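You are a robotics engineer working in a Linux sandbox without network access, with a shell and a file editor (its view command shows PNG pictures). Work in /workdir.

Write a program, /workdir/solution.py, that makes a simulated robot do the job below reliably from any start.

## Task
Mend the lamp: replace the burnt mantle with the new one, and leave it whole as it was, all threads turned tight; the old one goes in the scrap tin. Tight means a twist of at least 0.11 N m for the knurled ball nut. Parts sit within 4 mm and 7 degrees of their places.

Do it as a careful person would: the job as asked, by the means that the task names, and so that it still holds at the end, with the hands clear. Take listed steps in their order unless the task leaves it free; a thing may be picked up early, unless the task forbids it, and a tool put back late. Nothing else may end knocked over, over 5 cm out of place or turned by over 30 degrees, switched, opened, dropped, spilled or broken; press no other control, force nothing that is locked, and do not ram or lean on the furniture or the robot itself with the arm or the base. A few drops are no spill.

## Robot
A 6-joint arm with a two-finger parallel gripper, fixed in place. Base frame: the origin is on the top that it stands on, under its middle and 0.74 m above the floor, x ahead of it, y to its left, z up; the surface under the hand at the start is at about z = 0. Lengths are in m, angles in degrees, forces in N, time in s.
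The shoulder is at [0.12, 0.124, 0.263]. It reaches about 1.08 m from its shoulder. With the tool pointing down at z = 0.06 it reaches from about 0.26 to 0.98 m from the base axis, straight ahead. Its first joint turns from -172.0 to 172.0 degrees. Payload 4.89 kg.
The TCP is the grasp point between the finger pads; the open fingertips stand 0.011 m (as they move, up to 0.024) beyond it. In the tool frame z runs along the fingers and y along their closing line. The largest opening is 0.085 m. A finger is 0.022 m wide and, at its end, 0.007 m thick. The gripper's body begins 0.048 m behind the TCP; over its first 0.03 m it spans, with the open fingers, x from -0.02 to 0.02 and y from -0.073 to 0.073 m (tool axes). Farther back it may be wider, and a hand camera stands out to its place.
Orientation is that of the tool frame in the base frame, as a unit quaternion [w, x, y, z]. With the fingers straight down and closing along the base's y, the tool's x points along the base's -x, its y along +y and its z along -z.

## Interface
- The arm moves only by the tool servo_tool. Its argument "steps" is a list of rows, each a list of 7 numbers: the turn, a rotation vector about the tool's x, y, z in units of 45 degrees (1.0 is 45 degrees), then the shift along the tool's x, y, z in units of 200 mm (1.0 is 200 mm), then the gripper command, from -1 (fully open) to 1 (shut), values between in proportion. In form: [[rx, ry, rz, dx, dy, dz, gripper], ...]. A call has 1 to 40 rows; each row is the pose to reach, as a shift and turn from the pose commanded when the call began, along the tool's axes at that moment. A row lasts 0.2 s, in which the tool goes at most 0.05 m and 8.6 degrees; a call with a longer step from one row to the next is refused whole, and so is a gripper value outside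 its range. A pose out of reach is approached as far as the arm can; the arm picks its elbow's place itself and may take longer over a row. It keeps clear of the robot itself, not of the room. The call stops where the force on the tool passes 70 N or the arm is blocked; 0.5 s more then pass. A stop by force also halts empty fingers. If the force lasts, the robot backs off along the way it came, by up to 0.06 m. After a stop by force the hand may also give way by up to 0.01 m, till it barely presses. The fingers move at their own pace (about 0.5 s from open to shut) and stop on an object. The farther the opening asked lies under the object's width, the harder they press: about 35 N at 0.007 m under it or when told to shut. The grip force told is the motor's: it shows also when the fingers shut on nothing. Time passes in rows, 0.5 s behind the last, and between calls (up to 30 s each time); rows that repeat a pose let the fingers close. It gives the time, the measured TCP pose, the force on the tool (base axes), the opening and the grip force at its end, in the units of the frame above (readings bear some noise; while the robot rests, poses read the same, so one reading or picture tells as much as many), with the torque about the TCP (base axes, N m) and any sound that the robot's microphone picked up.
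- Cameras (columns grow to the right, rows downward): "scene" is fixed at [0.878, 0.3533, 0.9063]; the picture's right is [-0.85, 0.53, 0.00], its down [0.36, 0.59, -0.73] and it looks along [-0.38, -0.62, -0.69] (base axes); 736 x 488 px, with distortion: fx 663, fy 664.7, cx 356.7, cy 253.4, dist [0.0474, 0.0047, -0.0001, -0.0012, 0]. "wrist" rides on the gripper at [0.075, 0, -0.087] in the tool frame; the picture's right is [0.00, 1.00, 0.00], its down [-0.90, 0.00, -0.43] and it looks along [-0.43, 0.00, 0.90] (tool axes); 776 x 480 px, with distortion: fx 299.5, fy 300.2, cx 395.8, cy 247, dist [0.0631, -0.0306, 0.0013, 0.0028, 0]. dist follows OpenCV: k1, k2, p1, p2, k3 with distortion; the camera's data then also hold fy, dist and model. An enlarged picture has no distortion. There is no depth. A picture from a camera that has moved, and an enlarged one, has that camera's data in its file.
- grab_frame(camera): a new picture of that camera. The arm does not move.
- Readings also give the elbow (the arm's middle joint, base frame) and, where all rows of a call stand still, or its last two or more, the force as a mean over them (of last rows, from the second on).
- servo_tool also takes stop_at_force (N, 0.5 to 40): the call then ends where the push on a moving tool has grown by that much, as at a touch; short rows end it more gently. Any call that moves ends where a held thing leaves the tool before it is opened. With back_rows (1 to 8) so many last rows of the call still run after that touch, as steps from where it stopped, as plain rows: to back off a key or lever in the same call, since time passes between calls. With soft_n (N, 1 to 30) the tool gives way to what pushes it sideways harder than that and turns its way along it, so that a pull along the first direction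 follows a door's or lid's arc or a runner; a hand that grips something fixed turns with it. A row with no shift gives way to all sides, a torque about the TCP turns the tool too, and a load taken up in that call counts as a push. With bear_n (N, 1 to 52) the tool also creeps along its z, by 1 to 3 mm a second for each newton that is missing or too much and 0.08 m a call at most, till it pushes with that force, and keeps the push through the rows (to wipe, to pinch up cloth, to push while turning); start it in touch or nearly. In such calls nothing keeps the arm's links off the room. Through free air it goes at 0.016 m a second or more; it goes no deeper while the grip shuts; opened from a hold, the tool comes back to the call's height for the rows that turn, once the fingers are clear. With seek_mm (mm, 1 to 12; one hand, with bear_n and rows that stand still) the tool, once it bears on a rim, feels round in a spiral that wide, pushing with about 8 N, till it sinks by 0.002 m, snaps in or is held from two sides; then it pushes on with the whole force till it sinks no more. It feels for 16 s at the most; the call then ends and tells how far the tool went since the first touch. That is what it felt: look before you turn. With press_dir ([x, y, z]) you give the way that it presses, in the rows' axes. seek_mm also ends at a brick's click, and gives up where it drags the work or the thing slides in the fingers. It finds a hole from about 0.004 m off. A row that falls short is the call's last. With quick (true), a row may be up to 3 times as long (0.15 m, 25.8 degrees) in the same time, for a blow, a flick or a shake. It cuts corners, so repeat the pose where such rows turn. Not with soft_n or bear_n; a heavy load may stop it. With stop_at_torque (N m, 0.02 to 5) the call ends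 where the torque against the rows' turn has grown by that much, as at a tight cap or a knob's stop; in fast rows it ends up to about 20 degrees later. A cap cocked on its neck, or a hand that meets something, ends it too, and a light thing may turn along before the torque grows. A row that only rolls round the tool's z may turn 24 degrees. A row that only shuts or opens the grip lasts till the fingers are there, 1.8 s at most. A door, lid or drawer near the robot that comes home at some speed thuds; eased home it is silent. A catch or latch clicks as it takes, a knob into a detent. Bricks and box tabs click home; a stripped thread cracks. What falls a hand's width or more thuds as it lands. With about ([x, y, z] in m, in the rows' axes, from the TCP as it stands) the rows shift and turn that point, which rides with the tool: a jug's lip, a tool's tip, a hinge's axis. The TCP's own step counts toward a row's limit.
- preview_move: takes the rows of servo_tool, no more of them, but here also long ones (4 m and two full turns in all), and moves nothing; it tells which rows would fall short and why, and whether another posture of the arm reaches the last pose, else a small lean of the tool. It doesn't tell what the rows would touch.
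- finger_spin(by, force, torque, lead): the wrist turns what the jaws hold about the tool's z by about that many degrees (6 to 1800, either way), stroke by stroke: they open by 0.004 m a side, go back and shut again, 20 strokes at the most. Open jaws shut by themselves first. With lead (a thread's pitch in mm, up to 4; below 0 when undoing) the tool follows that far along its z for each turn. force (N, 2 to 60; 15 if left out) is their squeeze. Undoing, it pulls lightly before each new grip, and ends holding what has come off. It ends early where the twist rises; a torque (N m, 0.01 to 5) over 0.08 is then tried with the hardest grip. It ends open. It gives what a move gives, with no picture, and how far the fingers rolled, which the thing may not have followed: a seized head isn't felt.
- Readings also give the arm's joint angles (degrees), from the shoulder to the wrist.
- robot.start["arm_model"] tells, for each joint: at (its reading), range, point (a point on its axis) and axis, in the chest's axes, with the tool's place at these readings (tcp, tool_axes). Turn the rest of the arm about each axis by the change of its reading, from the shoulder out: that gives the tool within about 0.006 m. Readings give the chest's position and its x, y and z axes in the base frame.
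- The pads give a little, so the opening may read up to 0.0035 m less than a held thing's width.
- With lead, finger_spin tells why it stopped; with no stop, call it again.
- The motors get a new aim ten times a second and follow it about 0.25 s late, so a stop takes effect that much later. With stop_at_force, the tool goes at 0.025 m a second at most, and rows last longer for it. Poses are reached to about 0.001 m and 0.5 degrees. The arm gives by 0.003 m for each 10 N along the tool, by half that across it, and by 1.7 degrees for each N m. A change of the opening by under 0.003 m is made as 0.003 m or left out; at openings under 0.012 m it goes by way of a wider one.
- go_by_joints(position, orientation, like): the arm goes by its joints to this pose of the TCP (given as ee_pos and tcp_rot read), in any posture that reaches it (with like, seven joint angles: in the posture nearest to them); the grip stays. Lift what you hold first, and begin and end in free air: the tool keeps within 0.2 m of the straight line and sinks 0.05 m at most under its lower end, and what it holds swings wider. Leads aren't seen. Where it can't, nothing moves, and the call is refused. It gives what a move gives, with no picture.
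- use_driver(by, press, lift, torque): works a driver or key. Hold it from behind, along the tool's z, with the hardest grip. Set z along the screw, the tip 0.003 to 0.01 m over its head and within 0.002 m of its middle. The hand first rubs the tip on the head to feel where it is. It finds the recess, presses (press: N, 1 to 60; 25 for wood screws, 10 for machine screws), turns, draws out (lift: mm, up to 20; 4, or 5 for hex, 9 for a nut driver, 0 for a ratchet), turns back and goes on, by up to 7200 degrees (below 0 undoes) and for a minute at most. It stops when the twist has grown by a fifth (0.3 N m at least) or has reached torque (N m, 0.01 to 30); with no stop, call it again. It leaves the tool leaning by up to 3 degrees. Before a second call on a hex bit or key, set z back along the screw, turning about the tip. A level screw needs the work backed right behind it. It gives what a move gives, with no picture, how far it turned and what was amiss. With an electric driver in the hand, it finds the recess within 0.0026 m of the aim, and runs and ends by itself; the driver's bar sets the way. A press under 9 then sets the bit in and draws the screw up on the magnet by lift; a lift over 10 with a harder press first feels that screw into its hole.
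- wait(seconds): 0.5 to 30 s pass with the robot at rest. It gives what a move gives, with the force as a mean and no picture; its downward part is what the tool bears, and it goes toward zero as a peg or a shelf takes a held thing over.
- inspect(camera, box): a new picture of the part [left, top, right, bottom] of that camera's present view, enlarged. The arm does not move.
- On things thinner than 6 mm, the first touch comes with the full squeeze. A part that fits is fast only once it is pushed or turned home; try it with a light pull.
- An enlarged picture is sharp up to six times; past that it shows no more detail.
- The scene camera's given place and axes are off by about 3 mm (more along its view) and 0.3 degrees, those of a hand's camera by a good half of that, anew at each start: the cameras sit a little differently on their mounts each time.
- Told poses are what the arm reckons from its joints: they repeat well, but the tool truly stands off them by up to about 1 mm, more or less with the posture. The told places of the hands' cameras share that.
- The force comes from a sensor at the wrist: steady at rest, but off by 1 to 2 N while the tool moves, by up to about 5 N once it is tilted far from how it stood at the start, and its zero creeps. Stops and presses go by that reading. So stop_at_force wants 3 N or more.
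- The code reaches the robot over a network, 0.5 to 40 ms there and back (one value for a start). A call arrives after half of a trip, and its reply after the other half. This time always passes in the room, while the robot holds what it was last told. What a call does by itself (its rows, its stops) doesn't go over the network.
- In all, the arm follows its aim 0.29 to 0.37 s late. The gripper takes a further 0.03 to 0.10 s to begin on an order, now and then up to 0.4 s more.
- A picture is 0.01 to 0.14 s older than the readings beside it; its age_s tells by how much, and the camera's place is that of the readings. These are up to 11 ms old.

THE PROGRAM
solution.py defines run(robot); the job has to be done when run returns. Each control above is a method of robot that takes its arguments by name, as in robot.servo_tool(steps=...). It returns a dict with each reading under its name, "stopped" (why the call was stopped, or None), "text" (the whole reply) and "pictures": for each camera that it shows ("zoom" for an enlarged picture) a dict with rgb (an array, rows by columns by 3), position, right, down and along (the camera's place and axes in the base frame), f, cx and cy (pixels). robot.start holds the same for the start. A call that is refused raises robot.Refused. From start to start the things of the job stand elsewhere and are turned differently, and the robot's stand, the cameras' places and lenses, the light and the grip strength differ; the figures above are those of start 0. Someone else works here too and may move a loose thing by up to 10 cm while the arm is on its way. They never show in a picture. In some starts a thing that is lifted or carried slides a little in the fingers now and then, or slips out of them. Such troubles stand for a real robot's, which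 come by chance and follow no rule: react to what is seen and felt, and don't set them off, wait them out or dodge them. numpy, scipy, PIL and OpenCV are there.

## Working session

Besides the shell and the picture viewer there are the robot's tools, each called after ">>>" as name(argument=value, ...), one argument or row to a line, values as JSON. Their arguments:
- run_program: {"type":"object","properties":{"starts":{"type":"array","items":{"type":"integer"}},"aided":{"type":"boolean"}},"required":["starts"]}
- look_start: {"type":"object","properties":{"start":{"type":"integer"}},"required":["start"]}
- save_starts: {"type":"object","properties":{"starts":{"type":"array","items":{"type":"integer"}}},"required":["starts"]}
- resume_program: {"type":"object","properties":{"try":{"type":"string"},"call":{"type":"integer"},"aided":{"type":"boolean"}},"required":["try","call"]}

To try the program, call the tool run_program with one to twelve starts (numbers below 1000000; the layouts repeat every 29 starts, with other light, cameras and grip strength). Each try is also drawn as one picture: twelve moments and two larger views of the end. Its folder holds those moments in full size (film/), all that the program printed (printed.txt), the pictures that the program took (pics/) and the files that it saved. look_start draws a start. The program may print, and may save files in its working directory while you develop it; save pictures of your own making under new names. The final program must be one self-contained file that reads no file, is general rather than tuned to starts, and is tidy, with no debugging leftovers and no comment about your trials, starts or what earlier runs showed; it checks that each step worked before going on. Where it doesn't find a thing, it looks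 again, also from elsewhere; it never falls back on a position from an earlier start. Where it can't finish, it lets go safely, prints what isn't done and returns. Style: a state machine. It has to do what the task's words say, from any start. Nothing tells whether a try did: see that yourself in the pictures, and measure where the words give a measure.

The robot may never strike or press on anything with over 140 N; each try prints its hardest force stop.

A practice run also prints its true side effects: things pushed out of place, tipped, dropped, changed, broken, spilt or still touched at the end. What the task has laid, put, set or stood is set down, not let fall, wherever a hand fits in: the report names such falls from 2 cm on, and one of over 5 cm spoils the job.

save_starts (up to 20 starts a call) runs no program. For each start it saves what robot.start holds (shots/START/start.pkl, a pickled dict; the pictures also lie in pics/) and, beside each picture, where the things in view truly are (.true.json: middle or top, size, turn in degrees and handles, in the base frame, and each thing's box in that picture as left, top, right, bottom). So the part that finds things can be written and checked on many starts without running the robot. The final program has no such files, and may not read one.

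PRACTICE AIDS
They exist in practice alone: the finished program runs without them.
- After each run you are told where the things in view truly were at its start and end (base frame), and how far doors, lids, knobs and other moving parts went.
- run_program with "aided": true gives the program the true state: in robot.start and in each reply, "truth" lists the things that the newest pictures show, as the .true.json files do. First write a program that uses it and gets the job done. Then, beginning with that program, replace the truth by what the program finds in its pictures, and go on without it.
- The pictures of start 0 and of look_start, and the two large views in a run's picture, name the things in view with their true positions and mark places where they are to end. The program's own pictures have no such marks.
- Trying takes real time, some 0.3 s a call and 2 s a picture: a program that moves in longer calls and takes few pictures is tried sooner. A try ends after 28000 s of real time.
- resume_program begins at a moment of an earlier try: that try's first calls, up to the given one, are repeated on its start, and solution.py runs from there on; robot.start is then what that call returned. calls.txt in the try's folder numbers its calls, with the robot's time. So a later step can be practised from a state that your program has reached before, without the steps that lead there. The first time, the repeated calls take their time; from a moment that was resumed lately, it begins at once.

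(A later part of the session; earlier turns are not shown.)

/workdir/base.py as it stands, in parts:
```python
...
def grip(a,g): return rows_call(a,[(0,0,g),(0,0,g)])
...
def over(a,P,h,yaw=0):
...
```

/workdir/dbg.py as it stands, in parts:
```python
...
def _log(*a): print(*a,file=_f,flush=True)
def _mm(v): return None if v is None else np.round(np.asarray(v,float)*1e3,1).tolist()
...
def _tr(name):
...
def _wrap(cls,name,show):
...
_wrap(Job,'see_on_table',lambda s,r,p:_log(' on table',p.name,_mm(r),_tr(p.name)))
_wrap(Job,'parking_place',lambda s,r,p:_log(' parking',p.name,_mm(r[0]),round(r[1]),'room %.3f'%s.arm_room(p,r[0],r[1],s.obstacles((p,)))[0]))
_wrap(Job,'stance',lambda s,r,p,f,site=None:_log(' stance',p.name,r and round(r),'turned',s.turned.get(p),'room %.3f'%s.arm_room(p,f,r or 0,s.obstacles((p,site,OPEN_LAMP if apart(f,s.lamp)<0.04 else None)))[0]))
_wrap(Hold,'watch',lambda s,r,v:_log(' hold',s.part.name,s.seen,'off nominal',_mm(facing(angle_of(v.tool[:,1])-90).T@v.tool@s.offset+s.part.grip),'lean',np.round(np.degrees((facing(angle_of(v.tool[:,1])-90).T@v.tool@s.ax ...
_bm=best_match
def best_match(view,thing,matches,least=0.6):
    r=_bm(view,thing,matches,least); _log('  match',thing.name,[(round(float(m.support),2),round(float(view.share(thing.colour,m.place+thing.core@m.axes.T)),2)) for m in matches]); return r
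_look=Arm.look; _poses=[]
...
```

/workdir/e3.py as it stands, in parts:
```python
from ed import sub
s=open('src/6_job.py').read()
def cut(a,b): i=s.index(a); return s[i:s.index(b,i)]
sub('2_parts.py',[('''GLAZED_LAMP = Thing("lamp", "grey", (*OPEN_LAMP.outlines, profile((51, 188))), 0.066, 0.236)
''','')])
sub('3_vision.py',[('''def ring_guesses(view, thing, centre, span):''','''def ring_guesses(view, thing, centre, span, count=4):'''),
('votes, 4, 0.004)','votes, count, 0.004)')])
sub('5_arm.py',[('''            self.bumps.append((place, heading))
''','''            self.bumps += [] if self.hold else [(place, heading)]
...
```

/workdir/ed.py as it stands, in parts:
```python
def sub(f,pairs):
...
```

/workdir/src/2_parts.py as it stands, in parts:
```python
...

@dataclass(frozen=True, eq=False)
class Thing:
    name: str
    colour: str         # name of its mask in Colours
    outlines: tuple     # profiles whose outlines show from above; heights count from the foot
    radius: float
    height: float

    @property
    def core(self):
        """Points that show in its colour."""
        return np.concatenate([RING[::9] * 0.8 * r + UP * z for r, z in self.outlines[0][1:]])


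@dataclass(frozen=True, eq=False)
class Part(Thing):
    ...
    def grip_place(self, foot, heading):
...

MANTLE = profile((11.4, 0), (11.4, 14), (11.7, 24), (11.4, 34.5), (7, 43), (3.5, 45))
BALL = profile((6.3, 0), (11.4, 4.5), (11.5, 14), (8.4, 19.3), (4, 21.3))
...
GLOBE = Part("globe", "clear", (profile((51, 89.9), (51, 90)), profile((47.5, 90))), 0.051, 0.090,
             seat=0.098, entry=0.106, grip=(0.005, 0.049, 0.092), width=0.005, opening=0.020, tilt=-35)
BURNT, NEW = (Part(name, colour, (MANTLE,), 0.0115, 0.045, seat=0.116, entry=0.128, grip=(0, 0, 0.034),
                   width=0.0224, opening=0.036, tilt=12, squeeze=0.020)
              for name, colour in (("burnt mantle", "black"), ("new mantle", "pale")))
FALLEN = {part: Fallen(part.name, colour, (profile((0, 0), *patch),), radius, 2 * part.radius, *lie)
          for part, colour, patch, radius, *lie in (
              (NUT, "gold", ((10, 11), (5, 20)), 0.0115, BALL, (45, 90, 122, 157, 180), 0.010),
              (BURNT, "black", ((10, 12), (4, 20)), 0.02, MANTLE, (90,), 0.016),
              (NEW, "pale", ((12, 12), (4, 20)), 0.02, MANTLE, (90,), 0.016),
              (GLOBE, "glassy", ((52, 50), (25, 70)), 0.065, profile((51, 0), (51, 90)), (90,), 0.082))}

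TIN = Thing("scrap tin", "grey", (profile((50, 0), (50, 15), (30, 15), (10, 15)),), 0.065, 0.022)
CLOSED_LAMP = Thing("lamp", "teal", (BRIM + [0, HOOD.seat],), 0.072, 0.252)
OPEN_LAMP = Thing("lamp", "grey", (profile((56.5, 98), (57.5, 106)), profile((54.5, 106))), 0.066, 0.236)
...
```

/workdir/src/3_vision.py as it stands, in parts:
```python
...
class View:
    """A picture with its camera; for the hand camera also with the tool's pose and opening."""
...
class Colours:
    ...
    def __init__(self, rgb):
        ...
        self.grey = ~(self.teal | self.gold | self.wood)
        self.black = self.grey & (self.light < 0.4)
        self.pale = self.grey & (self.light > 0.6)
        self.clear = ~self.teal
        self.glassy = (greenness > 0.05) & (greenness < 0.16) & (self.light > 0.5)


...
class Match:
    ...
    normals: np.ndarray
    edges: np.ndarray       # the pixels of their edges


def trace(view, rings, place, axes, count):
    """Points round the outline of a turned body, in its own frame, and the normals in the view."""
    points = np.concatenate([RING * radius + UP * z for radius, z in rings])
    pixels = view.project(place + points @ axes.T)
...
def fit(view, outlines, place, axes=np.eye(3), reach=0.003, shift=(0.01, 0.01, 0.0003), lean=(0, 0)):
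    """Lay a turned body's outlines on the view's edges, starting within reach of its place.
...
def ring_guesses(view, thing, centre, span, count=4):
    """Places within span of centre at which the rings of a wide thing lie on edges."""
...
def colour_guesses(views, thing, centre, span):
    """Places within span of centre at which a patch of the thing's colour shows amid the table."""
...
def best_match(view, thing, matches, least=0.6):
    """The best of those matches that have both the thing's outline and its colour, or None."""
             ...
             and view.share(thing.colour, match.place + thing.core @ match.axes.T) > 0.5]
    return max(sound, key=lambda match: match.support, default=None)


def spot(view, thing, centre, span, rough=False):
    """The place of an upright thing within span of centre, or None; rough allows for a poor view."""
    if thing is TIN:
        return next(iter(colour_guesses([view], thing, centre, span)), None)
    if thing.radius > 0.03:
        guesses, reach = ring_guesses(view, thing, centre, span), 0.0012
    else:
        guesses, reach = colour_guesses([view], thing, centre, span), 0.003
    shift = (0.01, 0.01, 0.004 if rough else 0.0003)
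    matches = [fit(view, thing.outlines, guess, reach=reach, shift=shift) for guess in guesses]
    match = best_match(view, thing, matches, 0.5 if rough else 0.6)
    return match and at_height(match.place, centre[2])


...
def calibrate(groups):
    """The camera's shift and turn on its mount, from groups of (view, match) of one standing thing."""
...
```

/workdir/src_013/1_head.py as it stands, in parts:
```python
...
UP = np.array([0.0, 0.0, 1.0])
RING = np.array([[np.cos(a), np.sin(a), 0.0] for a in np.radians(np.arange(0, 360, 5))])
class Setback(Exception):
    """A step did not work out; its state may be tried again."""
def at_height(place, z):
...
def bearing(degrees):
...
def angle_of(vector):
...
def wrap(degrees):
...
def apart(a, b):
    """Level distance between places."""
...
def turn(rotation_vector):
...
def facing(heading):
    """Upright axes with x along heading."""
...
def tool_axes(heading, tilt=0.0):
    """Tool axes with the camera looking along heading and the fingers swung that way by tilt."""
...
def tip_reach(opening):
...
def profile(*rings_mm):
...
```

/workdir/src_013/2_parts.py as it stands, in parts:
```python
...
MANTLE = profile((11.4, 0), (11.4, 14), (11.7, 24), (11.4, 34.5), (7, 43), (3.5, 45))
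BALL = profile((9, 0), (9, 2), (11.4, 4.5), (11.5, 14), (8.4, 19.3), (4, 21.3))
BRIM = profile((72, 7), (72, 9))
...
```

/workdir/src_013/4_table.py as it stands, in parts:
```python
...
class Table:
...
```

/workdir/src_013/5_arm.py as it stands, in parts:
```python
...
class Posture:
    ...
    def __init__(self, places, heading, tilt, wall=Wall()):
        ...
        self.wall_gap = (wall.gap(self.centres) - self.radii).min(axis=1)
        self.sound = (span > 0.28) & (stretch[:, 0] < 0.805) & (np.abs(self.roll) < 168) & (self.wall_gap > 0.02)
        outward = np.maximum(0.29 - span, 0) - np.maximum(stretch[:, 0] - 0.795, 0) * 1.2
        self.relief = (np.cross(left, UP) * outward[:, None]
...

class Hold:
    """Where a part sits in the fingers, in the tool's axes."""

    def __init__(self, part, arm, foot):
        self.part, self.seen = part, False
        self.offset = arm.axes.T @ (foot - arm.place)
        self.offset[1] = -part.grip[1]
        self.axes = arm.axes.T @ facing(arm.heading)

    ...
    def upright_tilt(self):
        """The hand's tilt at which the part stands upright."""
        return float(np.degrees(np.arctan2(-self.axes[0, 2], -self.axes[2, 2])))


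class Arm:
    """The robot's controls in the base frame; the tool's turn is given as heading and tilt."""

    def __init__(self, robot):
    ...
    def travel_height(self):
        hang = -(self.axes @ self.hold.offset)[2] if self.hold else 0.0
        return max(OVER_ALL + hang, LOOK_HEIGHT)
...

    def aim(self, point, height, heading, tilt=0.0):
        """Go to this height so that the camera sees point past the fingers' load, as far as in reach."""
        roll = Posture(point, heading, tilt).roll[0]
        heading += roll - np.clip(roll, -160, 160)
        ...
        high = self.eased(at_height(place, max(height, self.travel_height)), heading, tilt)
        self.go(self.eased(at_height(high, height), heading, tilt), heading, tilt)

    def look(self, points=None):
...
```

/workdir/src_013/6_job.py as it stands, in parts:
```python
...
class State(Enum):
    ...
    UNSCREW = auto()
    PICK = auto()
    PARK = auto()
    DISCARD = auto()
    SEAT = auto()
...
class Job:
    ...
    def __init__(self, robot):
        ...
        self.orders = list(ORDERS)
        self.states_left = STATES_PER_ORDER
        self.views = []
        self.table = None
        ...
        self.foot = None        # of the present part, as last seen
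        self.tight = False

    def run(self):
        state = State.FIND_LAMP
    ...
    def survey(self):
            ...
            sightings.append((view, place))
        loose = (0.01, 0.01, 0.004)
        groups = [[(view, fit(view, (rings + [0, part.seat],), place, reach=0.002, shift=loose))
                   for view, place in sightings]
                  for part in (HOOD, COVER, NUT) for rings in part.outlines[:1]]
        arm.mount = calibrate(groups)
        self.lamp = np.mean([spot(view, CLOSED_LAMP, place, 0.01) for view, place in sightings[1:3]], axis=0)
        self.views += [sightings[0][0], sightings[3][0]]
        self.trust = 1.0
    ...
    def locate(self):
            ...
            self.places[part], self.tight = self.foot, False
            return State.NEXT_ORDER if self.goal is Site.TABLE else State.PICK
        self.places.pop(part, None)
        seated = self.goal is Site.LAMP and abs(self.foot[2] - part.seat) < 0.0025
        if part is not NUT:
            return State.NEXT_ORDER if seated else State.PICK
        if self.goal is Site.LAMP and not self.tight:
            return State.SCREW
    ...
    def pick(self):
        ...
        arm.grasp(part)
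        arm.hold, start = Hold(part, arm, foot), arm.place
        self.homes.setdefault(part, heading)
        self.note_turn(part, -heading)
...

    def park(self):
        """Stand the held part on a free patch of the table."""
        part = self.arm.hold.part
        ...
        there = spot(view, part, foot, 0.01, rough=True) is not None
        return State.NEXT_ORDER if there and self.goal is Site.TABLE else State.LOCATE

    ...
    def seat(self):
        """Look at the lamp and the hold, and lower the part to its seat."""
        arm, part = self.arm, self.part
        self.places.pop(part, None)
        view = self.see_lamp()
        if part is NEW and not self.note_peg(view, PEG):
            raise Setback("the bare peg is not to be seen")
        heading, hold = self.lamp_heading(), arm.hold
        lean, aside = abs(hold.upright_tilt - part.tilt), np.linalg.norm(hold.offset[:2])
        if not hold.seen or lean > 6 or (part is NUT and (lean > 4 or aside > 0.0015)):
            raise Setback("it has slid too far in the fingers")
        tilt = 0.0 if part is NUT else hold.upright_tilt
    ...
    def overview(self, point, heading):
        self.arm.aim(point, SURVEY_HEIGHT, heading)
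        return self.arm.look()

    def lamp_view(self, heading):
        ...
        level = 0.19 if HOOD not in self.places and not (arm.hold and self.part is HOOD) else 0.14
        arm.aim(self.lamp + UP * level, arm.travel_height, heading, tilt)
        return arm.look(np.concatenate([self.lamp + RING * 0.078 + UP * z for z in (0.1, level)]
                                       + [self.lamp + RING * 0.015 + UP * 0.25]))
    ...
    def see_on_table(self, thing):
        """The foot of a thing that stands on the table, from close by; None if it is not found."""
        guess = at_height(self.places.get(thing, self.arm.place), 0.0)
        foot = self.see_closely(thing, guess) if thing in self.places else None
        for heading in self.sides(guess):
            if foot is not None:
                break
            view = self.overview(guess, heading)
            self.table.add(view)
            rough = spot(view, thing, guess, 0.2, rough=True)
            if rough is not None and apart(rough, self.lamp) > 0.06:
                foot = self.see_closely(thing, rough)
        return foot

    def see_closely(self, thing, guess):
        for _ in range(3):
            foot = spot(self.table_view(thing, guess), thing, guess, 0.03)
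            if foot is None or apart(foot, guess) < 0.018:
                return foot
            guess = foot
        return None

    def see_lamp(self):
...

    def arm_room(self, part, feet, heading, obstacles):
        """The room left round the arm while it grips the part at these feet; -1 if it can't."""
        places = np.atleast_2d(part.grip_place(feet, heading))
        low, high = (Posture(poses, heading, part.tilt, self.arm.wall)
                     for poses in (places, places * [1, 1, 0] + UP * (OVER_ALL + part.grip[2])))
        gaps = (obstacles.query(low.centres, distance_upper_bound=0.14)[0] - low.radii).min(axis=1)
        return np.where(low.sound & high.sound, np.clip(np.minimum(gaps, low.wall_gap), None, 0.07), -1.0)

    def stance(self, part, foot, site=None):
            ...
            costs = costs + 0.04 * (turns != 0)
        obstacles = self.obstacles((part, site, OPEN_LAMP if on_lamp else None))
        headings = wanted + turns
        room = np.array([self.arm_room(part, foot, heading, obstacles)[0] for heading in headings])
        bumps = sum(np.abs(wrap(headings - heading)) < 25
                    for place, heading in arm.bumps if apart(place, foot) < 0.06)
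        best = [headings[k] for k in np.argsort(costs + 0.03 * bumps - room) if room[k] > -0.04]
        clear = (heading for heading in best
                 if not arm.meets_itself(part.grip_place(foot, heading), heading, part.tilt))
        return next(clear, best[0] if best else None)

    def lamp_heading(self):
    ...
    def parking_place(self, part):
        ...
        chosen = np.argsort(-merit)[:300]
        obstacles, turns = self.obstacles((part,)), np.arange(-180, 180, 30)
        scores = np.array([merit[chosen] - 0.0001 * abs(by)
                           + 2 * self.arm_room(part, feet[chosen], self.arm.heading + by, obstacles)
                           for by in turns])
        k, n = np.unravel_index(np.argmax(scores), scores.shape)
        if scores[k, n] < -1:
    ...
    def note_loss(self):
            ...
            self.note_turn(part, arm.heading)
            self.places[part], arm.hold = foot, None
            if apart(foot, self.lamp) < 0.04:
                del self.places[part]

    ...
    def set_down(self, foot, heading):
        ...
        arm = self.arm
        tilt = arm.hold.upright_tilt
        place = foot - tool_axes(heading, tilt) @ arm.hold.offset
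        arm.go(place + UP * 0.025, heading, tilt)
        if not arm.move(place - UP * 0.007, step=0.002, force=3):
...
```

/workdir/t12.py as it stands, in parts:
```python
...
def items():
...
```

View /tmp/m.png

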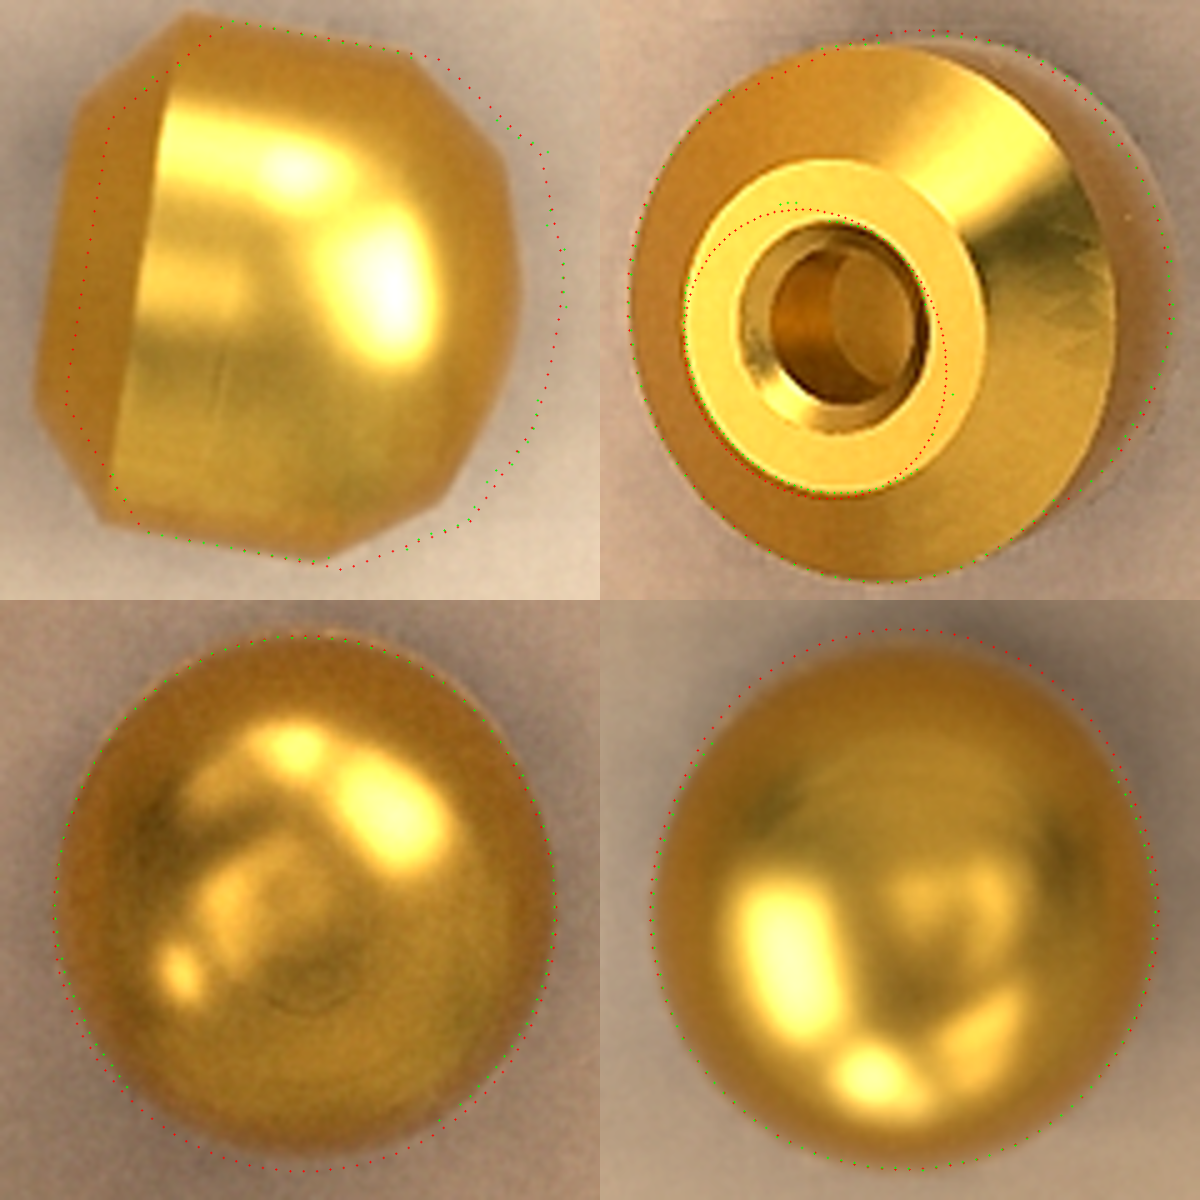

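```bash
cd /workdir && rm -r src && cp -r src_013 src && python - <<'E'
from ed import sub
sub('2_parts.py',[
("""MANTLE = profile(""",'''@dataclass(frozen=True, eq=False)
class Fallen:
    """A part that has fallen over."""
    patch: Thing        # what shows from afar, whichever way it lies
    outlines: tuple     # the first is its whole profile
    waist: float        # how far from its foot the pads take it
    leans: tuple = (90,)    # angles from upright at which it comes to rest
    underside: tuple = ()   # outlines that show when its foot points up

    def foot_height(self, lean):
        return np.max(self.outlines[0] @ [abs(np.sin(np.radians(lean))), -np.cos(np.radians(lean))])


MANTLE = profile('''),
("profile((9, 0), (9, 2), (11.4, 4.5), (11.5, 14), (8.4, 19.3), (4, 21.3))","profile((6.9, 0), (11.4, 4.1), (11.4, 14.3), (7.9, 19.2), (2, 21.3))"),
("""
TIN = Thing(""",'''FALLEN = {
    NUT: Fallen(NUT, (BALL,), 0.010, (41, 90, 126, 158, 180), (BALL[:1], profile((4.1, 0)))),
    GLOBE: Fallen(Thing("glass", "glassy", (profile((51, 0), (51, 50), (25, 70)),), 0.065, 0.102),
                  (profile((51, 0), (51, 90)), profile((47.5, 0), (47.5, 90))), 0.082),
    **{part: Fallen(Thing("mantle", part.colour, (profile((11, 0), (11, 12), (4, 20)),), 0.02, 0.023),
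                    (MANTLE,), 0.016) for part in (BURNT, NEW)}}

TIN = Thing('''),
])
sub('3_vision.py',[
("self.light < 0.4)","self.light < 0.48)"),
("        self.clear = ~self.teal\n","        self.clear = ~self.teal\n        self.glassy = (greenness > 0.05) & (greenness < 0.16) & (self.light > 0.5)\n"),
("""    edges: np.ndarray       # the pixels of their edges
""",'''    edges: np.ndarray       # the pixels of their edges

    @property
    def lean(self):
        return float(np.degrees(np.arccos(np.clip(self.axes[2, 2], -1, 1))))
'''),
("""    return max(sound, key=lambda match: match.support, default=None)
""","""    return max(sound, key=lambda match: len(match.points) * (2 - 1 / match.support), default=None)
"""),
('''def spot(view, thing, centre, span, rough=False):
    """The place of an upright thing within span of centre, or None; rough allows for a poor view."""
    if thing is TIN:
        return next(iter(colour_guesses([view], thing, centre, span)), None)
    if thing.radius > 0.03:
        guesses, reach = ring_guesses(view, thing, centre, span), 0.0012
    else:
        guesses, reach = colour_guesses([view], thing, centre, span), 0.003
    shift = (0.01, 0.01, 0.004 if rough else 0.0003)
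    matches = [fit(view, thing.outlines, guess, reach=reach, shift=shift) for guess in guesses]
    match = best_match(view, thing, matches, 0.5 if rough else 0.6)
    return match and at_height(match.place, centre[2])
''','''def guesses_for(view, thing, centre, span):
    if thing.radius > 0.03 and thing is not TIN:
        return ring_guesses(view, thing, centre, span)
    return colour_guesses([view], thing, centre, span)


def standing(view, thing, centre, span, rough=False):
    """Matches of a thing that stands within span of centre; rough allows for a poor view."""
    reaches = (0.003,) if thing.radius < 0.03 else (0.0012, 0.0035) if rough else (0.0012,)
    return [fit(view, thing.outlines, guess, reach=reach, shift=(0.01, 0.01, 0.004 if rough else 0.0003))
            for guess, reach in product(guesses_for(view, thing, centre, span), reaches)]


def lying(view, part, centre, span):
    """Matches of a part that has fallen over within span of centre."""
    form, matches = FALLEN[part], []
    for guess, lean, azimuth in product(colour_guesses([view], form.patch, centre, span)[:1],
                                        form.leans, range(0, 360, 20)):
        axes = facing(azimuth) @ turn([0.0, np.radians(lean), 0.0])
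        foot = at_height(guess - axes[:, 2] * part.height / 2, form.foot_height(lean))
        for outlines, reach in ((form.outlines[:1], part.height / 6),
                                (form.outlines + form.underside * (lean > 100), part.height / 20)):
            match = fit(view, outlines, foot, axes, reach, (0.0005, 0.01, 0.01), (8, 1))
            foot, axes = match.place, match.axes
        matches.append(match)
    return matches


def spot(view, thing, centre, span, rough=False):
    """The place of an upright thing within span of centre, or None."""
    if thing is TIN:
        return next(iter(guesses_for(view, thing, centre, span)), None)
    match = best_match(view, thing, standing(view, thing, centre, span, rough), 0.5 if rough else 0.6)
    return match and at_height(match.place, centre[2])
'''),
])
sub('5_arm.py',[
("""        self.sound = (span > 0.28) & (stretch[:, 0] < 0.805) & (np.abs(self.roll) < 168) & (self.wall_gap > 0.02)
""","""        self.sound = ((span > 0.2) & (stretch[:, 0] < 0.805) & (np.abs(self.roll) < 168)
                      & (self.wall_gap > 0.02) & (self.centres[:, 2:, 2] > self.radii[2:]).all(axis=1))
        self.cramp = np.maximum(0.29 - span, 0)
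"""),
("outward = np.maximum(0.29 - span, 0) - np.maximum","outward = self.cramp - np.maximum"),
('''class Hold:
    """Where a part sits in the fingers, in the tool's axes."""

    def __init__(self, part, arm, foot):
''','''class Righting:
    """A grip on a fallen part from which a swing of the hand, forth or back, turns it up by an angle."""

    def __init__(self, part, foot, axis, angle, forth):
        form, lean, swing = FALLEN[part], np.degrees(np.arccos(axis[2])), angle if forth else -angle
        self.angle, self.heading, self.tilt = angle, angle_of(axis if forth else -axis), -swing / 2 - 7
        self.axes = facing(self.heading) @ turn([0.0, np.radians(swing), 0.0])
        leans, tilts = np.array([lean, lean - angle]), np.radians([self.tilt, self.tilt + swing])
        heights = [form.foot_height(a) + form.waist * np.cos(np.radians(a)) for a in leans]
        bite = min(0.012, *((heights - 0.011 * np.abs(np.sin(tilts)) - 0.0015) / np.cos(tilts)))
        waist = foot + axis * form.waist
        self.foot = waist - self.axes[:, 2] * heights[1]
        self.place = waist + tool_axes(self.heading, self.tilt) @ [0, part.grip[1], bite - tip_reach(part.width)]
        self.approach = self.place + (axis if part is GLOBE else UP) * 0.03

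    @classmethod
    def ways(cls, part, lie):
        """The grips that suit this match; by an angle of 0 the part is only fetched to a better place."""
        foot, axis = lie.place, lie.axes[:, 2]
        if part is GLOBE:
            return [cls(part, foot, axis, 90, True), cls(part, foot + axis * part.height, -axis, 90, True)]
        angles = (lie.lean if lie.lean < 100 else lie.lean - 90, 0)
        return [cls(part, foot, axis, angle, forth) for angle, forth in product(angles, (True, False))]


class Hold:
    """Where a part sits in the fingers: its foot and upright axes, in the tool's axes."""

    def __init__(self, part, arm, foot, axes=None):
'''),
("self.axes = arm.axes.T @ facing(arm.heading)","self.axes = arm.axes.T @ (facing(arm.heading) if axes is None else axes)"),
("hang = -(self.axes @ self.hold.offset)[2] if self.hold else 0.0","hang = np.hypot(*self.hold.offset[::2]) if self.hold else 0.0"),
('''    def aim(self, point, height, heading, tilt=0.0):
        """Go to this height so that the camera sees point past the fingers' load, as far as in reach."""
''','''    def viewpoint(self, point, height, heading, tilt=0.0):
        """The pose at this height from which the camera sees point past the load, as far as in reach."""
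'''),
("        self.go(self.eased(at_height(high, height), heading, tilt), heading, tilt)\n","        return self.eased(at_height(high, height), heading, tilt), heading, tilt\n"),
])
sub('6_job.py',[
("    PICK = auto()\n","    PICK = auto()\n    RIGHT = auto()\n"),
("""        self.tight = False

    def run""","""        self.lie = None         # its match if it has fallen over
        self.slipped = False    # it has left the fingers, and has not been taken up since
        self.upset = False      # something has fallen, so no part is taken to be upright
        self.tight = False

    def run"""),
('''        loose = (0.01, 0.01, 0.004)
        groups = [[(view, fit(view, (rings + [0, part.seat],), place, reach=0.002, shift=loose))
                   for view, place in sightings]
                  for part in (HOOD, COVER, NUT) for rings in part.outlines[:1]]
        arm.mount = calibrate(groups)
        self.lamp = np.mean([spot(view, CLOSED_LAMP, place, 0.01) for view, place in sightings[1:3]], axis=0)
''','''        for parts, reach in (((HOOD,), 0.0035), ((HOOD, COVER, NUT), 0.002)):
            arm.mount = calibrate([[(view, fit(view, (part.outlines[0] + [0, part.seat],), place, reach=reach,
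                                               shift=(0.01, 0.01, 0.004))) for view, place in sightings]
                                   for part in parts])
            sightings = [(view, spot(view, CLOSED_LAMP, place, 0.01, rough=True)) for view, place in sightings]
            if any(place is None for _, place in sightings):
                raise Setback("the views of the lamp do not agree")
        self.lamp = np.mean([place for _, place in sightings[1:3]], axis=0)
'''),
("""            return State.NEXT_ORDER if self.goal is Site.TABLE else State.PICK
        self.places.pop(part, None)
        seated = self.goal is Site.LAMP and abs(self.foot[2] - part.seat) < 0.0025
        if part is not NUT:
            return State.NEXT_ORDER if seated else State.PICK
""","""            return State.RIGHT if self.lie else State.NEXT_ORDER if self.goal is Site.TABLE else State.PICK
        self.places.pop(part, None)
        seated = self.goal is Site.LAMP and abs(self.foot[2] - part.seat) < 0.0025
        if part is not NUT:
            return State.NEXT_ORDER if seated and not self.slipped else State.PICK
"""),
("""        arm.hold, start = Hold(part, arm, foot), arm.place
""","""        arm.hold, start, self.slipped = Hold(part, arm, foot), arm.place, False
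"""),
('''    def park(self):
''','''    def right(self):
        """Take up a part that has fallen over, so that parking it turns it upright or towards that."""
        arm, part, obstacles = self.arm, self.part, self.obstacles((self.part,))
        ways = Righting.ways(part, self.lie)
        way = self.roomiest(ways, [(way.place, way.heading, way.tilt) for way in ways],
                            [0.06 * (way.angle == 0) for way in ways], obstacles)
        if way is None:
            raise Setback("the arm has no room to get at it")
        arm.set_jaws(part.opening)
        arm.go(way.approach, way.heading, way.tilt)
        if arm.move(way.place, step=0.003, force=4) and np.linalg.norm(arm.place - way.place) > 0.005:
            arm.bumps.append((way.place, way.heading))
            arm.move(way.approach, step=0.005)
            raise Setback("something is in the hand's way")
        arm.grasp(part)
        arm.hold = Hold(part, arm, way.foot, way.axes)
        arm.rise()
        return State.PARK

    def park(self):
'''),
("if there and self.goal is Site.TABLE else","if there and self.goal is Site.TABLE and not self.slipped else"),
("""        self.states_left = STATES_PER_ORDER
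        return State.LOCATE if self.orders""","""        self.states_left, self.slipped = STATES_PER_ORDER, False
        return State.LOCATE if self.orders"""),
("        self.arm.aim(point, SURVEY_HEIGHT, heading)\n","        self.arm.go(*self.arm.viewpoint(point, SURVEY_HEIGHT, heading))\n"),
("        arm.aim(self.lamp + UP * level, arm.travel_height, heading, tilt)\n","        arm.go(*arm.viewpoint(self.lamp + UP * level, arm.travel_height, heading, tilt))\n"),
('''        arm, part = self.arm, self.part
        heading = self.stance(part, foot, thing)
        middle = foot + UP * thing.height * 0.7
        if heading is None or thing is GLOBE:
            arm.aim(middle, arm.travel_height, arm.heading if heading is None else heading)
        else:
            arm.aim(middle, thing.height + (0.11 if arm.hold else 0.075), heading, part.tilt)
        return arm.look(middle + RING * (thing.radius + 0.035))
''','''        """An enlarged view of a thing on the table, from low down where the arm has room."""
        arm, part = self.arm, self.part
        heading = self.stance(part, foot, thing)
        heading, middle = arm.heading if heading is None else heading, foot + UP * thing.height * 0.7
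        pose = arm.viewpoint(middle, thing.height + (0.11 if arm.hold else 0.075), heading, part.tilt)
        if thing is GLOBE or self.arm_room(*pose, self.obstacles((part, thing)))[0] < 0.015:
            pose = arm.viewpoint(middle, arm.travel_height, heading)
        arm.go(*pose)
        return arm.look(middle + RING * (thing.radius + 0.035))
'''),
('''        guess = at_height(self.places.get(thing, self.arm.place), 0.0)
        foot = self.see_closely(thing, guess) if thing in self.places else None
        for heading in self.sides(guess):
            if foot is not None:
                break
            view = self.overview(guess, heading)
            self.table.add(view)
            rough = spot(view, thing, guess, 0.2, rough=True)
            if rough is not None and apart(rough, self.lamp) > 0.06:
                foot = self.see_closely(thing, rough)
        return foot

    def see_closely(self, thing, guess):
        for _ in range(3):
            foot = spot(self.table_view(thing, guess), thing, guess, 0.03)
            if foot is None or apart(foot, guess) < 0.018:
                return foot
            guess = foot
        return None
''','''        for guess in self.leads(thing):
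            for _ in range(3):
                foot = self.recognise(self.table_view(thing, guess), thing, guess)
                if foot is None:
                    break
                if apart(foot, guess) < 0.018:
                    return foot
                guess = foot
        return None

    def leads(self, thing):
        """Places worth a close look: where the thing was left, then where it shows from all round."""
        arm = self.arm
        last = at_height(self.places.get(thing, arm.place), 0.0)
        if thing in self.places and not (self.slipped and thing is self.part and not arm.hold):
            yield last
        span = 0.4 if self.upset and thing is not TIN else 0.2
        aims = [(last + bearing(heading) * span / 2, heading + 180) for heading in self.sides(last)]
        for point, heading in [(last, arm.heading)] + aims:
            view = self.overview(point, heading)
            self.table.add(view)
            guesses = guesses_for(view, thing, last, span)
            if thing in FALLEN:
                guesses = colour_guesses([view], FALLEN[thing].patch, last, span) + guesses
            others = [self.lamp] + [foot for other, foot in self.places.items()
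                                    if other is not thing and {thing, other} != {BURNT, TIN}]
            for guess in guesses:
                if apart(others, guess).min() > 0.02 and apart(guess, self.lamp) > 0.06:
                    others.append(guess)
                    view = arm.look(guess + UP * thing.height * 0.7 + RING * (thing.radius + 0.035))
                    foot = self.recognise(view, thing, guess)
                    if foot is not None:
                        yield foot
                        break

    def recognise(self, view, thing, guess):
        """The place of the thing near guess, or None; notes how it lies if it has fallen over."""
        foot, self.lie = spot(view, thing, guess, 0.03), None
        if thing in FALLEN and (foot is None or self.upset):
            match = best_match(view, thing, standing(view, thing, guess, 0.03) + lying(view, thing, guess, 0.03))
            if match and match.lean > 20:
                foot, self.lie = at_height(match.place + match.axes[:, 2] * thing.height / 2, 0.0), match
        return foot
'''),
('''    def arm_room(self, part, feet, heading, obstacles):
        """The room left round the arm while it grips the part at these feet; -1 if it can't."""
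        places = np.atleast_2d(part.grip_place(feet, heading))
        low, high = (Posture(poses, heading, part.tilt, self.arm.wall)
                     for poses in (places, places * [1, 1, 0] + UP * (OVER_ALL + part.grip[2])))
        gaps = (obstacles.query(low.centres, distance_upper_bound=0.14)[0] - low.radii).min(axis=1)
        return np.where(low.sound & high.sound, np.clip(np.minimum(gaps, low.wall_gap), None, 0.07), -1.0)
''','''    def arm_room(self, places, heading, tilt, obstacles):
        """The room left round the arm when it has come down on these places; -1 if it can't."""
        low, high = (Posture(poses, heading, tilt, self.arm.wall)
                     for poses in (places, places * [1, 1, 0] + UP * (OVER_ALL + self.part.grip[2])))
        gaps = (obstacles.query(low.centres, distance_upper_bound=0.14)[0] - low.radii).min(axis=1)
        room = np.minimum(np.minimum(gaps, low.wall_gap), 0.07 - low.cramp / 2)
        return np.where(low.sound & high.sound, room, -1.0)

    def roomiest(self, choices, poses, costs, obstacles):
        """The choice whose pose has the most room for its cost, or None if none has enough."""
        arm = self.arm
        room = np.array([self.arm_room(*pose, obstacles)[0] for pose in poses])
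        bumps = np.array([sum(apart(place, pose[0]) < 0.06 and abs(wrap(heading - pose[1])) < 25
                              for place, heading in arm.bumps) for pose in poses])
        best = [k for k in np.argsort(costs + 0.03 * bumps - room) if room[k] > -0.04]
        clear = (k for k in best if not arm.meets_itself(*poses[k]))
        return choices[next(clear, best[0])] if best else None
'''),
('''        obstacles = self.obstacles((part, site, OPEN_LAMP if on_lamp else None))
        headings = wanted + turns
        room = np.array([self.arm_room(part, foot, heading, obstacles)[0] for heading in headings])
        bumps = sum(np.abs(wrap(headings - heading)) < 25
                    for place, heading in arm.bumps if apart(place, foot) < 0.06)
        best = [headings[k] for k in np.argsort(costs + 0.03 * bumps - room) if room[k] > -0.04]
        clear = (heading for heading in best
                 if not arm.meets_itself(part.grip_place(foot, heading), heading, part.tilt))
        return next(clear, best[0] if best else None)
''','''        poses = [(part.grip_place(foot, heading), heading, part.tilt) for heading in wanted + turns]
        return self.roomiest(wanted + turns, poses, costs,
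                             self.obstacles((part, site, OPEN_LAMP if on_lamp else None)))
'''),
('''        obstacles, turns = self.obstacles((part,)), np.arange(-180, 180, 30)
        scores = np.array([merit[chosen] - 0.0001 * abs(by)
                           + 2 * self.arm_room(part, feet[chosen], self.arm.heading + by, obstacles)
                           for by in turns])
''','''        obstacles, turns, hold = self.obstacles((part,)), np.arange(-180, 180, 30), self.arm.hold
        scores = np.array([merit[chosen] - 0.0001 * abs(by)
                           + 2 * self.arm_room(*hold.pose_for(feet[chosen], self.arm.heading + by), obstacles)
                           for by in turns])
'''),
('''        tilt = arm.hold.upright_tilt
        place = foot - tool_axes(heading, tilt) @ arm.hold.offset
''','''        place, heading, tilt = arm.hold.pose_for(foot, heading)
'''),
("""            self.places[part], arm.hold = foot, None
""","""            self.places[part], arm.hold = foot, None
            self.slipped = self.upset = True
"""),
])
sub('5_arm.py',[
('''-self.axes[2, 2])))
''','''-self.axes[2, 2])))

    def pose_for(self, foot, heading):
        """The hand's place, heading and tilt at which the part stands on this foot."""
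        return foot - tool_axes(heading, self.upright_tilt) @ self.offset, heading, self.upright_tilt
'''),
])
s=open('dbg.py').read()
s=s.replace("s.arm_room(p,r[0],r[1],s.obstacles((p,)))[0]","s.arm_room(*s.arm.hold.pose_for(*r),s.obstacles((p,)))[0]")
s=s.replace("s.arm_room(p,f,r or 0,s.obstacles(","s.arm_room(p.grip_place(f,r or 0),r or 0,p.tilt,s.obstacles(")
s=s.replace("_wrap(Hold,'watch'","""_wrap(Job,'recognise',lambda s,r,v,t,g:_log(' recognise',t.name,'guess',_mm(g),'->',_mm(r),s.lie and ('lean %.0f az %.0f sup %.2f'%(s.lie.lean,angle_of(s.lie.axes[:,2]),s.lie.support)),_tr(t.name)))
_wrap(Job,'roomiest',lambda s,r,c,poses,costs,ob:isinstance(c[0],Righting) and _log(' ways',[(round(w.angle),round(w.heading),round(w.tilt),'%.3f'%s.arm_room(*p,ob)[0],'*'*(w is r)) for w,p in zip(c,poses)]))
_wrap(Hold,'watch'""")
s=s.replace("for m in matches]); return r","for m in (matches if len(matches)<12 else sorted(matches,key=lambda m:-m.support)[:6])]); return r")
open('dbg.py','w').write(s)
E
./mk.sh dbg; cat > t24.py <<'E'
from t10 import *
from t21 import shots,names
P={'nut':NUT,'globe':GLOBE,'burnt':BURNT,'new':NEW}
ims=[]
merit=lambda m:len(m.points)*(2-1/max(m.support,.01))
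for s in (11,13,16,17,18,19,20):
    S=shots(f'014_start{s}')
    for n,part in P.items():
        if n not in S or len(S[n])<2 or n in('burnt','new'): continue
        f,p=S[n][1]; t=p['truth'][names[n]]; c=np.array(t['centre'])*[1,1,0]
        if 'zoom' not in f or t['centre'][2]>0.06: continue
        v=View(load(f),p['tcp'],p['width'],p['mount']); t0=time.time()
        ms=standing(v,part,c,.03)+lying(v,part,c+[.01,-.01,0],0.03); dt=time.time()-t0; m=best_match(v,part,ms)
        rank=sorted([(int(merit(x)),round(float(x.support),2),int(x.lean),int(angle_of(x.axes[:,2]))) for x in ms],reverse=True)
        alt=[r for r in rank if abs(r[2]-rank[0][2])>15 or abs(wrap(r[3]-rank[0][3]))>25][:2]
        print(s,n,'tilt',t['tilt'],rank[:1],alt,'up',[r for r in rank if r[2]==0][:1],m and np.round((m.place+m.axes[:,2]*part.height/2-t['centre'])*1e3,1),'%.1fs'%dt)
E
OMP_NUM_THREADS=1 timeout 500 python t24.py
```

```text
1539 solution.py
11 nut tilt 0 [(136, 0.69, 125, -77)] [(112, 0.66, 174, -6), (102, 0.64, 175, -18)] up [(98, 0.91, 0, 0)] [0.3 0.4 0.7] 2.6s
11 globe tilt 177 [(35, 0.57, 0, 0)] [] up [(35, 0.57, 0, 0)] None 0.1s
13 nut tilt 158 [(298, 0.91, 158, -80)] [(180, 0.75, 170, -115), (172, 0.74, 170, -115)] up [(62, 0.76, 0, 0)] [ 0.5 -0.1  0.8] 2.5s
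13 globe tilt 90 [(134, 0.78, 89, 97)] [(132, 0.78, 89, -83), (132, 0.78, 89, -83)] up [(-80, 0.33, 0, 0)] [0.  0.3 0.4] 0.8s
16 nut tilt 180 [] [] up [] None 0.1s
16 globe tilt 90 [(216, 0.95, 90, 98)] [(216, 0.95, 89, -81), (216, 0.95, 89, -81)] up [(-85, 0.32, 0, 0)] [ 1.3 -0.8  0.1] 0.7s
17 nut tilt 125 [(83, 0.75, 179, 88)] [(82, 0.78, 175, -6), (78, 0.76, 174, 9)] up [(61, 1.0, 0, 0)] [-1.7 -0.5 -5.1] 2.6s
17 globe tilt 90 [(206, 0.93, 89, -40)] [(201, 0.92, 90, 139), (201, 0.92, 90, 139)] up [(-102, 0.29, 0, 0)] [-0.4 -0.6  0.7] 0.5s
18 nut tilt 0 [(167, 0.73, 177, -112)] [(150, 0.71, 176, -144), (146, 0.7, 178, -148)] up [(60, 0.75, 0, 0)] [-0.   0.  -4.3] 2.7s
18 globe tilt 113 [] [] up [] None 0.1s
19 nut tilt 0 [(64, 0.77, 40, 59)] [(64, 0.59, 157, 87), (58, 0.74, 41, 0)] up [(50, 0.71, 0, 0)] [-0.3 -0.   1.2] 2.8s
19 globe tilt 90 [(216, 0.95, 90, -161)] [(216, 0.95, 89, 18), (216, 0.95, 89, 18)] up [(-118, 0.25, 0, 0)] [ 0.2 -0.   1.1] 0.7s
20 nut tilt 90 [(120, 1.0, 90, -19)] [(62, 0.76, 41, 152), (53, 0.72, 42, -59)] up [(53, 0.72, 0, 0)] [-1.4  0.1 -1.4] 2.8s
20 globe tilt 90 [(226, 0.97, 90, -74)] [(223, 0.97, 90, 105), (223, 0.97, 90, 105)] up [(-113, 0.26, 0, 0)] [-1.  -0.5 -0.1] 0.7s
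```

```bash
cd /workdir; ls; wc -l src/*; cat src/1_head.py src/2_parts.py
```

```text
base.py
dbg.py
e1.py
e2.py
e3.py
ed.py
exp_drop.py
lay.py
mk.sh
mont.py
mount0.npy
pic.py
pics
runs
sh.sh
shots
solution.py
src
src_012
src_013
start0
t1.py
t10.py
t11.py
t12.py
t13.py
t14.py
t15.py
t16.py
t17.py
t18.py
t19.py
t2.py
t20.py
t21.py
t22.py
t23.py
t24.py
t25.py
t3.py
t4.py
t5.py
t6.py
t7.py
t8.py
t9.py
tv.py
util.py
   72 src/1_head.py
   76 src/2_parts.py
  318 src/3_vision.py
   77 src/4_table.py
  312 src/5_arm.py
  623 src/6_job.py
 1478 total
"""Mend the camp lamp: take it apart, exchange the burnt mantle, and put it together again.

The job is a state machine (see Job). Each state looks for its part with the hand camera,
moves it under force guard and checks the outcome; a state that fails is entered anew.
Lengths are in m, angles in degrees, forces in N, places in the base frame.
"""
from dataclasses import dataclass
from enum import Enum, auto
from functools import cached_property
from itertools import product

import cv2
import numpy as np
from scipy import ndimage
from scipy.optimize import least_squares
from scipy.spatial import cKDTree
from scipy.spatial.transform import Rotation

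UP = np.array([0.0, 0.0, 1.0])
RING = np.array([[np.cos(a), np.sin(a), 0.0] for a in np.radians(np.arange(0, 360, 5))])


class Setback(Exception):
    """A step did not work out; its state may be tried again."""


def at_height(place, z):
    return np.array([place[0], place[1], z], float)


def bearing(degrees):
    return np.array([np.cos(np.radians(degrees)), np.sin(np.radians(degrees)), 0.0])


def angle_of(vector):
    return float(np.degrees(np.arctan2(vector[1], vector[0])))


def wrap(degrees):
    return (degrees + 180.0) % 360.0 - 180.0


def apart(a, b):
    """Level distance between places."""
    return np.linalg.norm(np.asarray(a)[..., :2] - np.asarray(b)[..., :2], axis=-1)


def turn(rotation_vector):
    return Rotation.from_rotvec(rotation_vector).as_matrix()


def facing(heading):
    """Upright axes with x along heading."""
    return turn(UP * np.radians(heading))


def tool_axes(heading, tilt=0.0):
    """Tool axes with the camera looking along heading and the fingers swung that way by tilt."""
    return facing(heading) @ turn([0.0, np.radians(180.0 - tilt), 0.0])


def tip_reach(opening):
    """How far the fingertips stand beyond the TCP at this opening."""
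    link = 0.057
    return 0.024 - link + np.sqrt(link ** 2 - (opening / 2 - 0.005) ** 2)


def profile(*rings_mm):
    """The rings (radius, height) of a turned body, given in mm."""
    return np.array(rings_mm, float) / 1000.0


# ---------------------------------------------------------------- the things of the job

@dataclass(frozen=True, eq=False)
class Thing:
    name: str
    colour: str         # name of its mask in Colours
    outlines: tuple     # profiles whose outlines show from above; heights count from the foot
    radius: float
    height: float

    @property
    def core(self):
        """Points that show in its colour."""
        return np.concatenate([RING[::9] * 0.8 * r + UP * z for r, z in self.outlines[0][1:]])


@dataclass(frozen=True, eq=False)
class Part(Thing):
    seat: float         # height of its foot on the lamp
    entry: float        # height of its foot where it meets what guides it there
    grip: tuple         # place of the TCP from its foot: ahead, to the left, up
    width: float        # what the jaws read on it
    opening: float      # opening with which the jaws pass it
    tilt: float = 0.0   # swing of the hand that keeps it off the lamp's rod
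    squeeze: float = 0.0    # opening asked for to hold it

    def grip_place(self, foot, heading):
        return foot + facing(heading) @ self.grip


@dataclass(frozen=True, eq=False)
class Fallen:
    """A part that has fallen over."""
    patch: Thing        # what shows from afar, whichever way it lies
    outlines: tuple     # the first is its whole profile
    waist: float        # how far from its foot the pads take it
    leans: tuple = (90,)    # angles from upright at which it comes to rest
    underside: tuple = ()   # outlines that show when its foot points up

    def foot_height(self, lean):
        return np.max(self.outlines[0] @ [abs(np.sin(np.radians(lean))), -np.cos(np.radians(lean))])


MANTLE = profile((11.4, 0), (11.4, 14), (11.7, 24), (11.4, 34.5), (7, 43), (3.5, 45))
BALL = profile((6.9, 0), (11.4, 4.1), (11.4, 14.3), (7.9, 19.2), (2, 21.3))
BRIM = profile((72, 7), (72, 9))

NUT = Part("ball nut", "gold", (BALL,), 0.0115, 0.0213,
           seat=0.2305, entry=0.236, grip=(0, 0, 0.0265), width=0.0228, opening=0.036)
COVER = Part("rain cover", "grey", (profile((40, 0), (40, 1.5)), profile((12, 16.5))), 0.040, 0.0165,
             seat=0.214, entry=0.236, grip=(0, 0, 0.0325), width=0.024, opening=0.040)
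HOOD = Part("hood", "teal", (BRIM, profile((27, 33))), 0.072, 0.033,
            seat=0.181, entry=0.2195, grip=(0, 0, 0.0405), width=0.0535, opening=0.070)
GLOBE = Part("globe", "clear", (profile((51, 89.9), (51, 90)), profile((47.5, 90))), 0.051, 0.090,
             seat=0.098, entry=0.106, grip=(0.005, 0.049, 0.092), width=0.005, opening=0.020, tilt=-35)
BURNT, NEW = (Part(name, colour, (MANTLE,), 0.0115, 0.045, seat=0.116, entry=0.128, grip=(0, 0, 0.034),
                   width=0.0224, opening=0.036, tilt=12, squeeze=0.020)
              for name, colour in (("burnt mantle", "black"), ("new mantle", "pale")))
FALLEN = {
    NUT: Fallen(NUT, (BALL,), 0.010, (41, 90, 126, 158, 180), (BALL[:1], profile((4.1, 0)))),
    GLOBE: Fallen(Thing("glass", "glassy", (profile((51, 0), (51, 50), (25, 70)),), 0.065, 0.102),
                  (profile((51, 0), (51, 90)), profile((47.5, 0), (47.5, 90))), 0.082),
    **{part: Fallen(Thing("mantle", part.colour, (profile((11, 0), (11, 12), (4, 20)),), 0.02, 0.023),
                    (MANTLE,), 0.016) for part in (BURNT, NEW)}}

TIN = Thing("scrap tin", "grey", (profile((50, 0), (50, 15), (30, 15), (10, 15)),), 0.065, 0.022)
CLOSED_LAMP = Thing("lamp", "teal", (BRIM + [0, HOOD.seat],), 0.072, 0.252)
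OPEN_LAMP = Thing("lamp", "grey", (profile((56.5, 98), (57.5, 106)), profile((54.5, 106))), 0.066, 0.236)
PEG = Thing("peg", "gold", (profile((9.5, 114), (9.5, 116)), profile((3, 128))), 0.0095, 0.128)
LAMP_BULK = profile((66, 20), (66, 50), (62, 80), (58, 106), (36, 135), (36, 160), (3, 190), (3, 215), (3, 236))
GLOBE_FOOT = profile((47.5, 0))
PEG_OUT = 0.0245
PITCH = 0.001
TIN_FLOOR = 0.004
```

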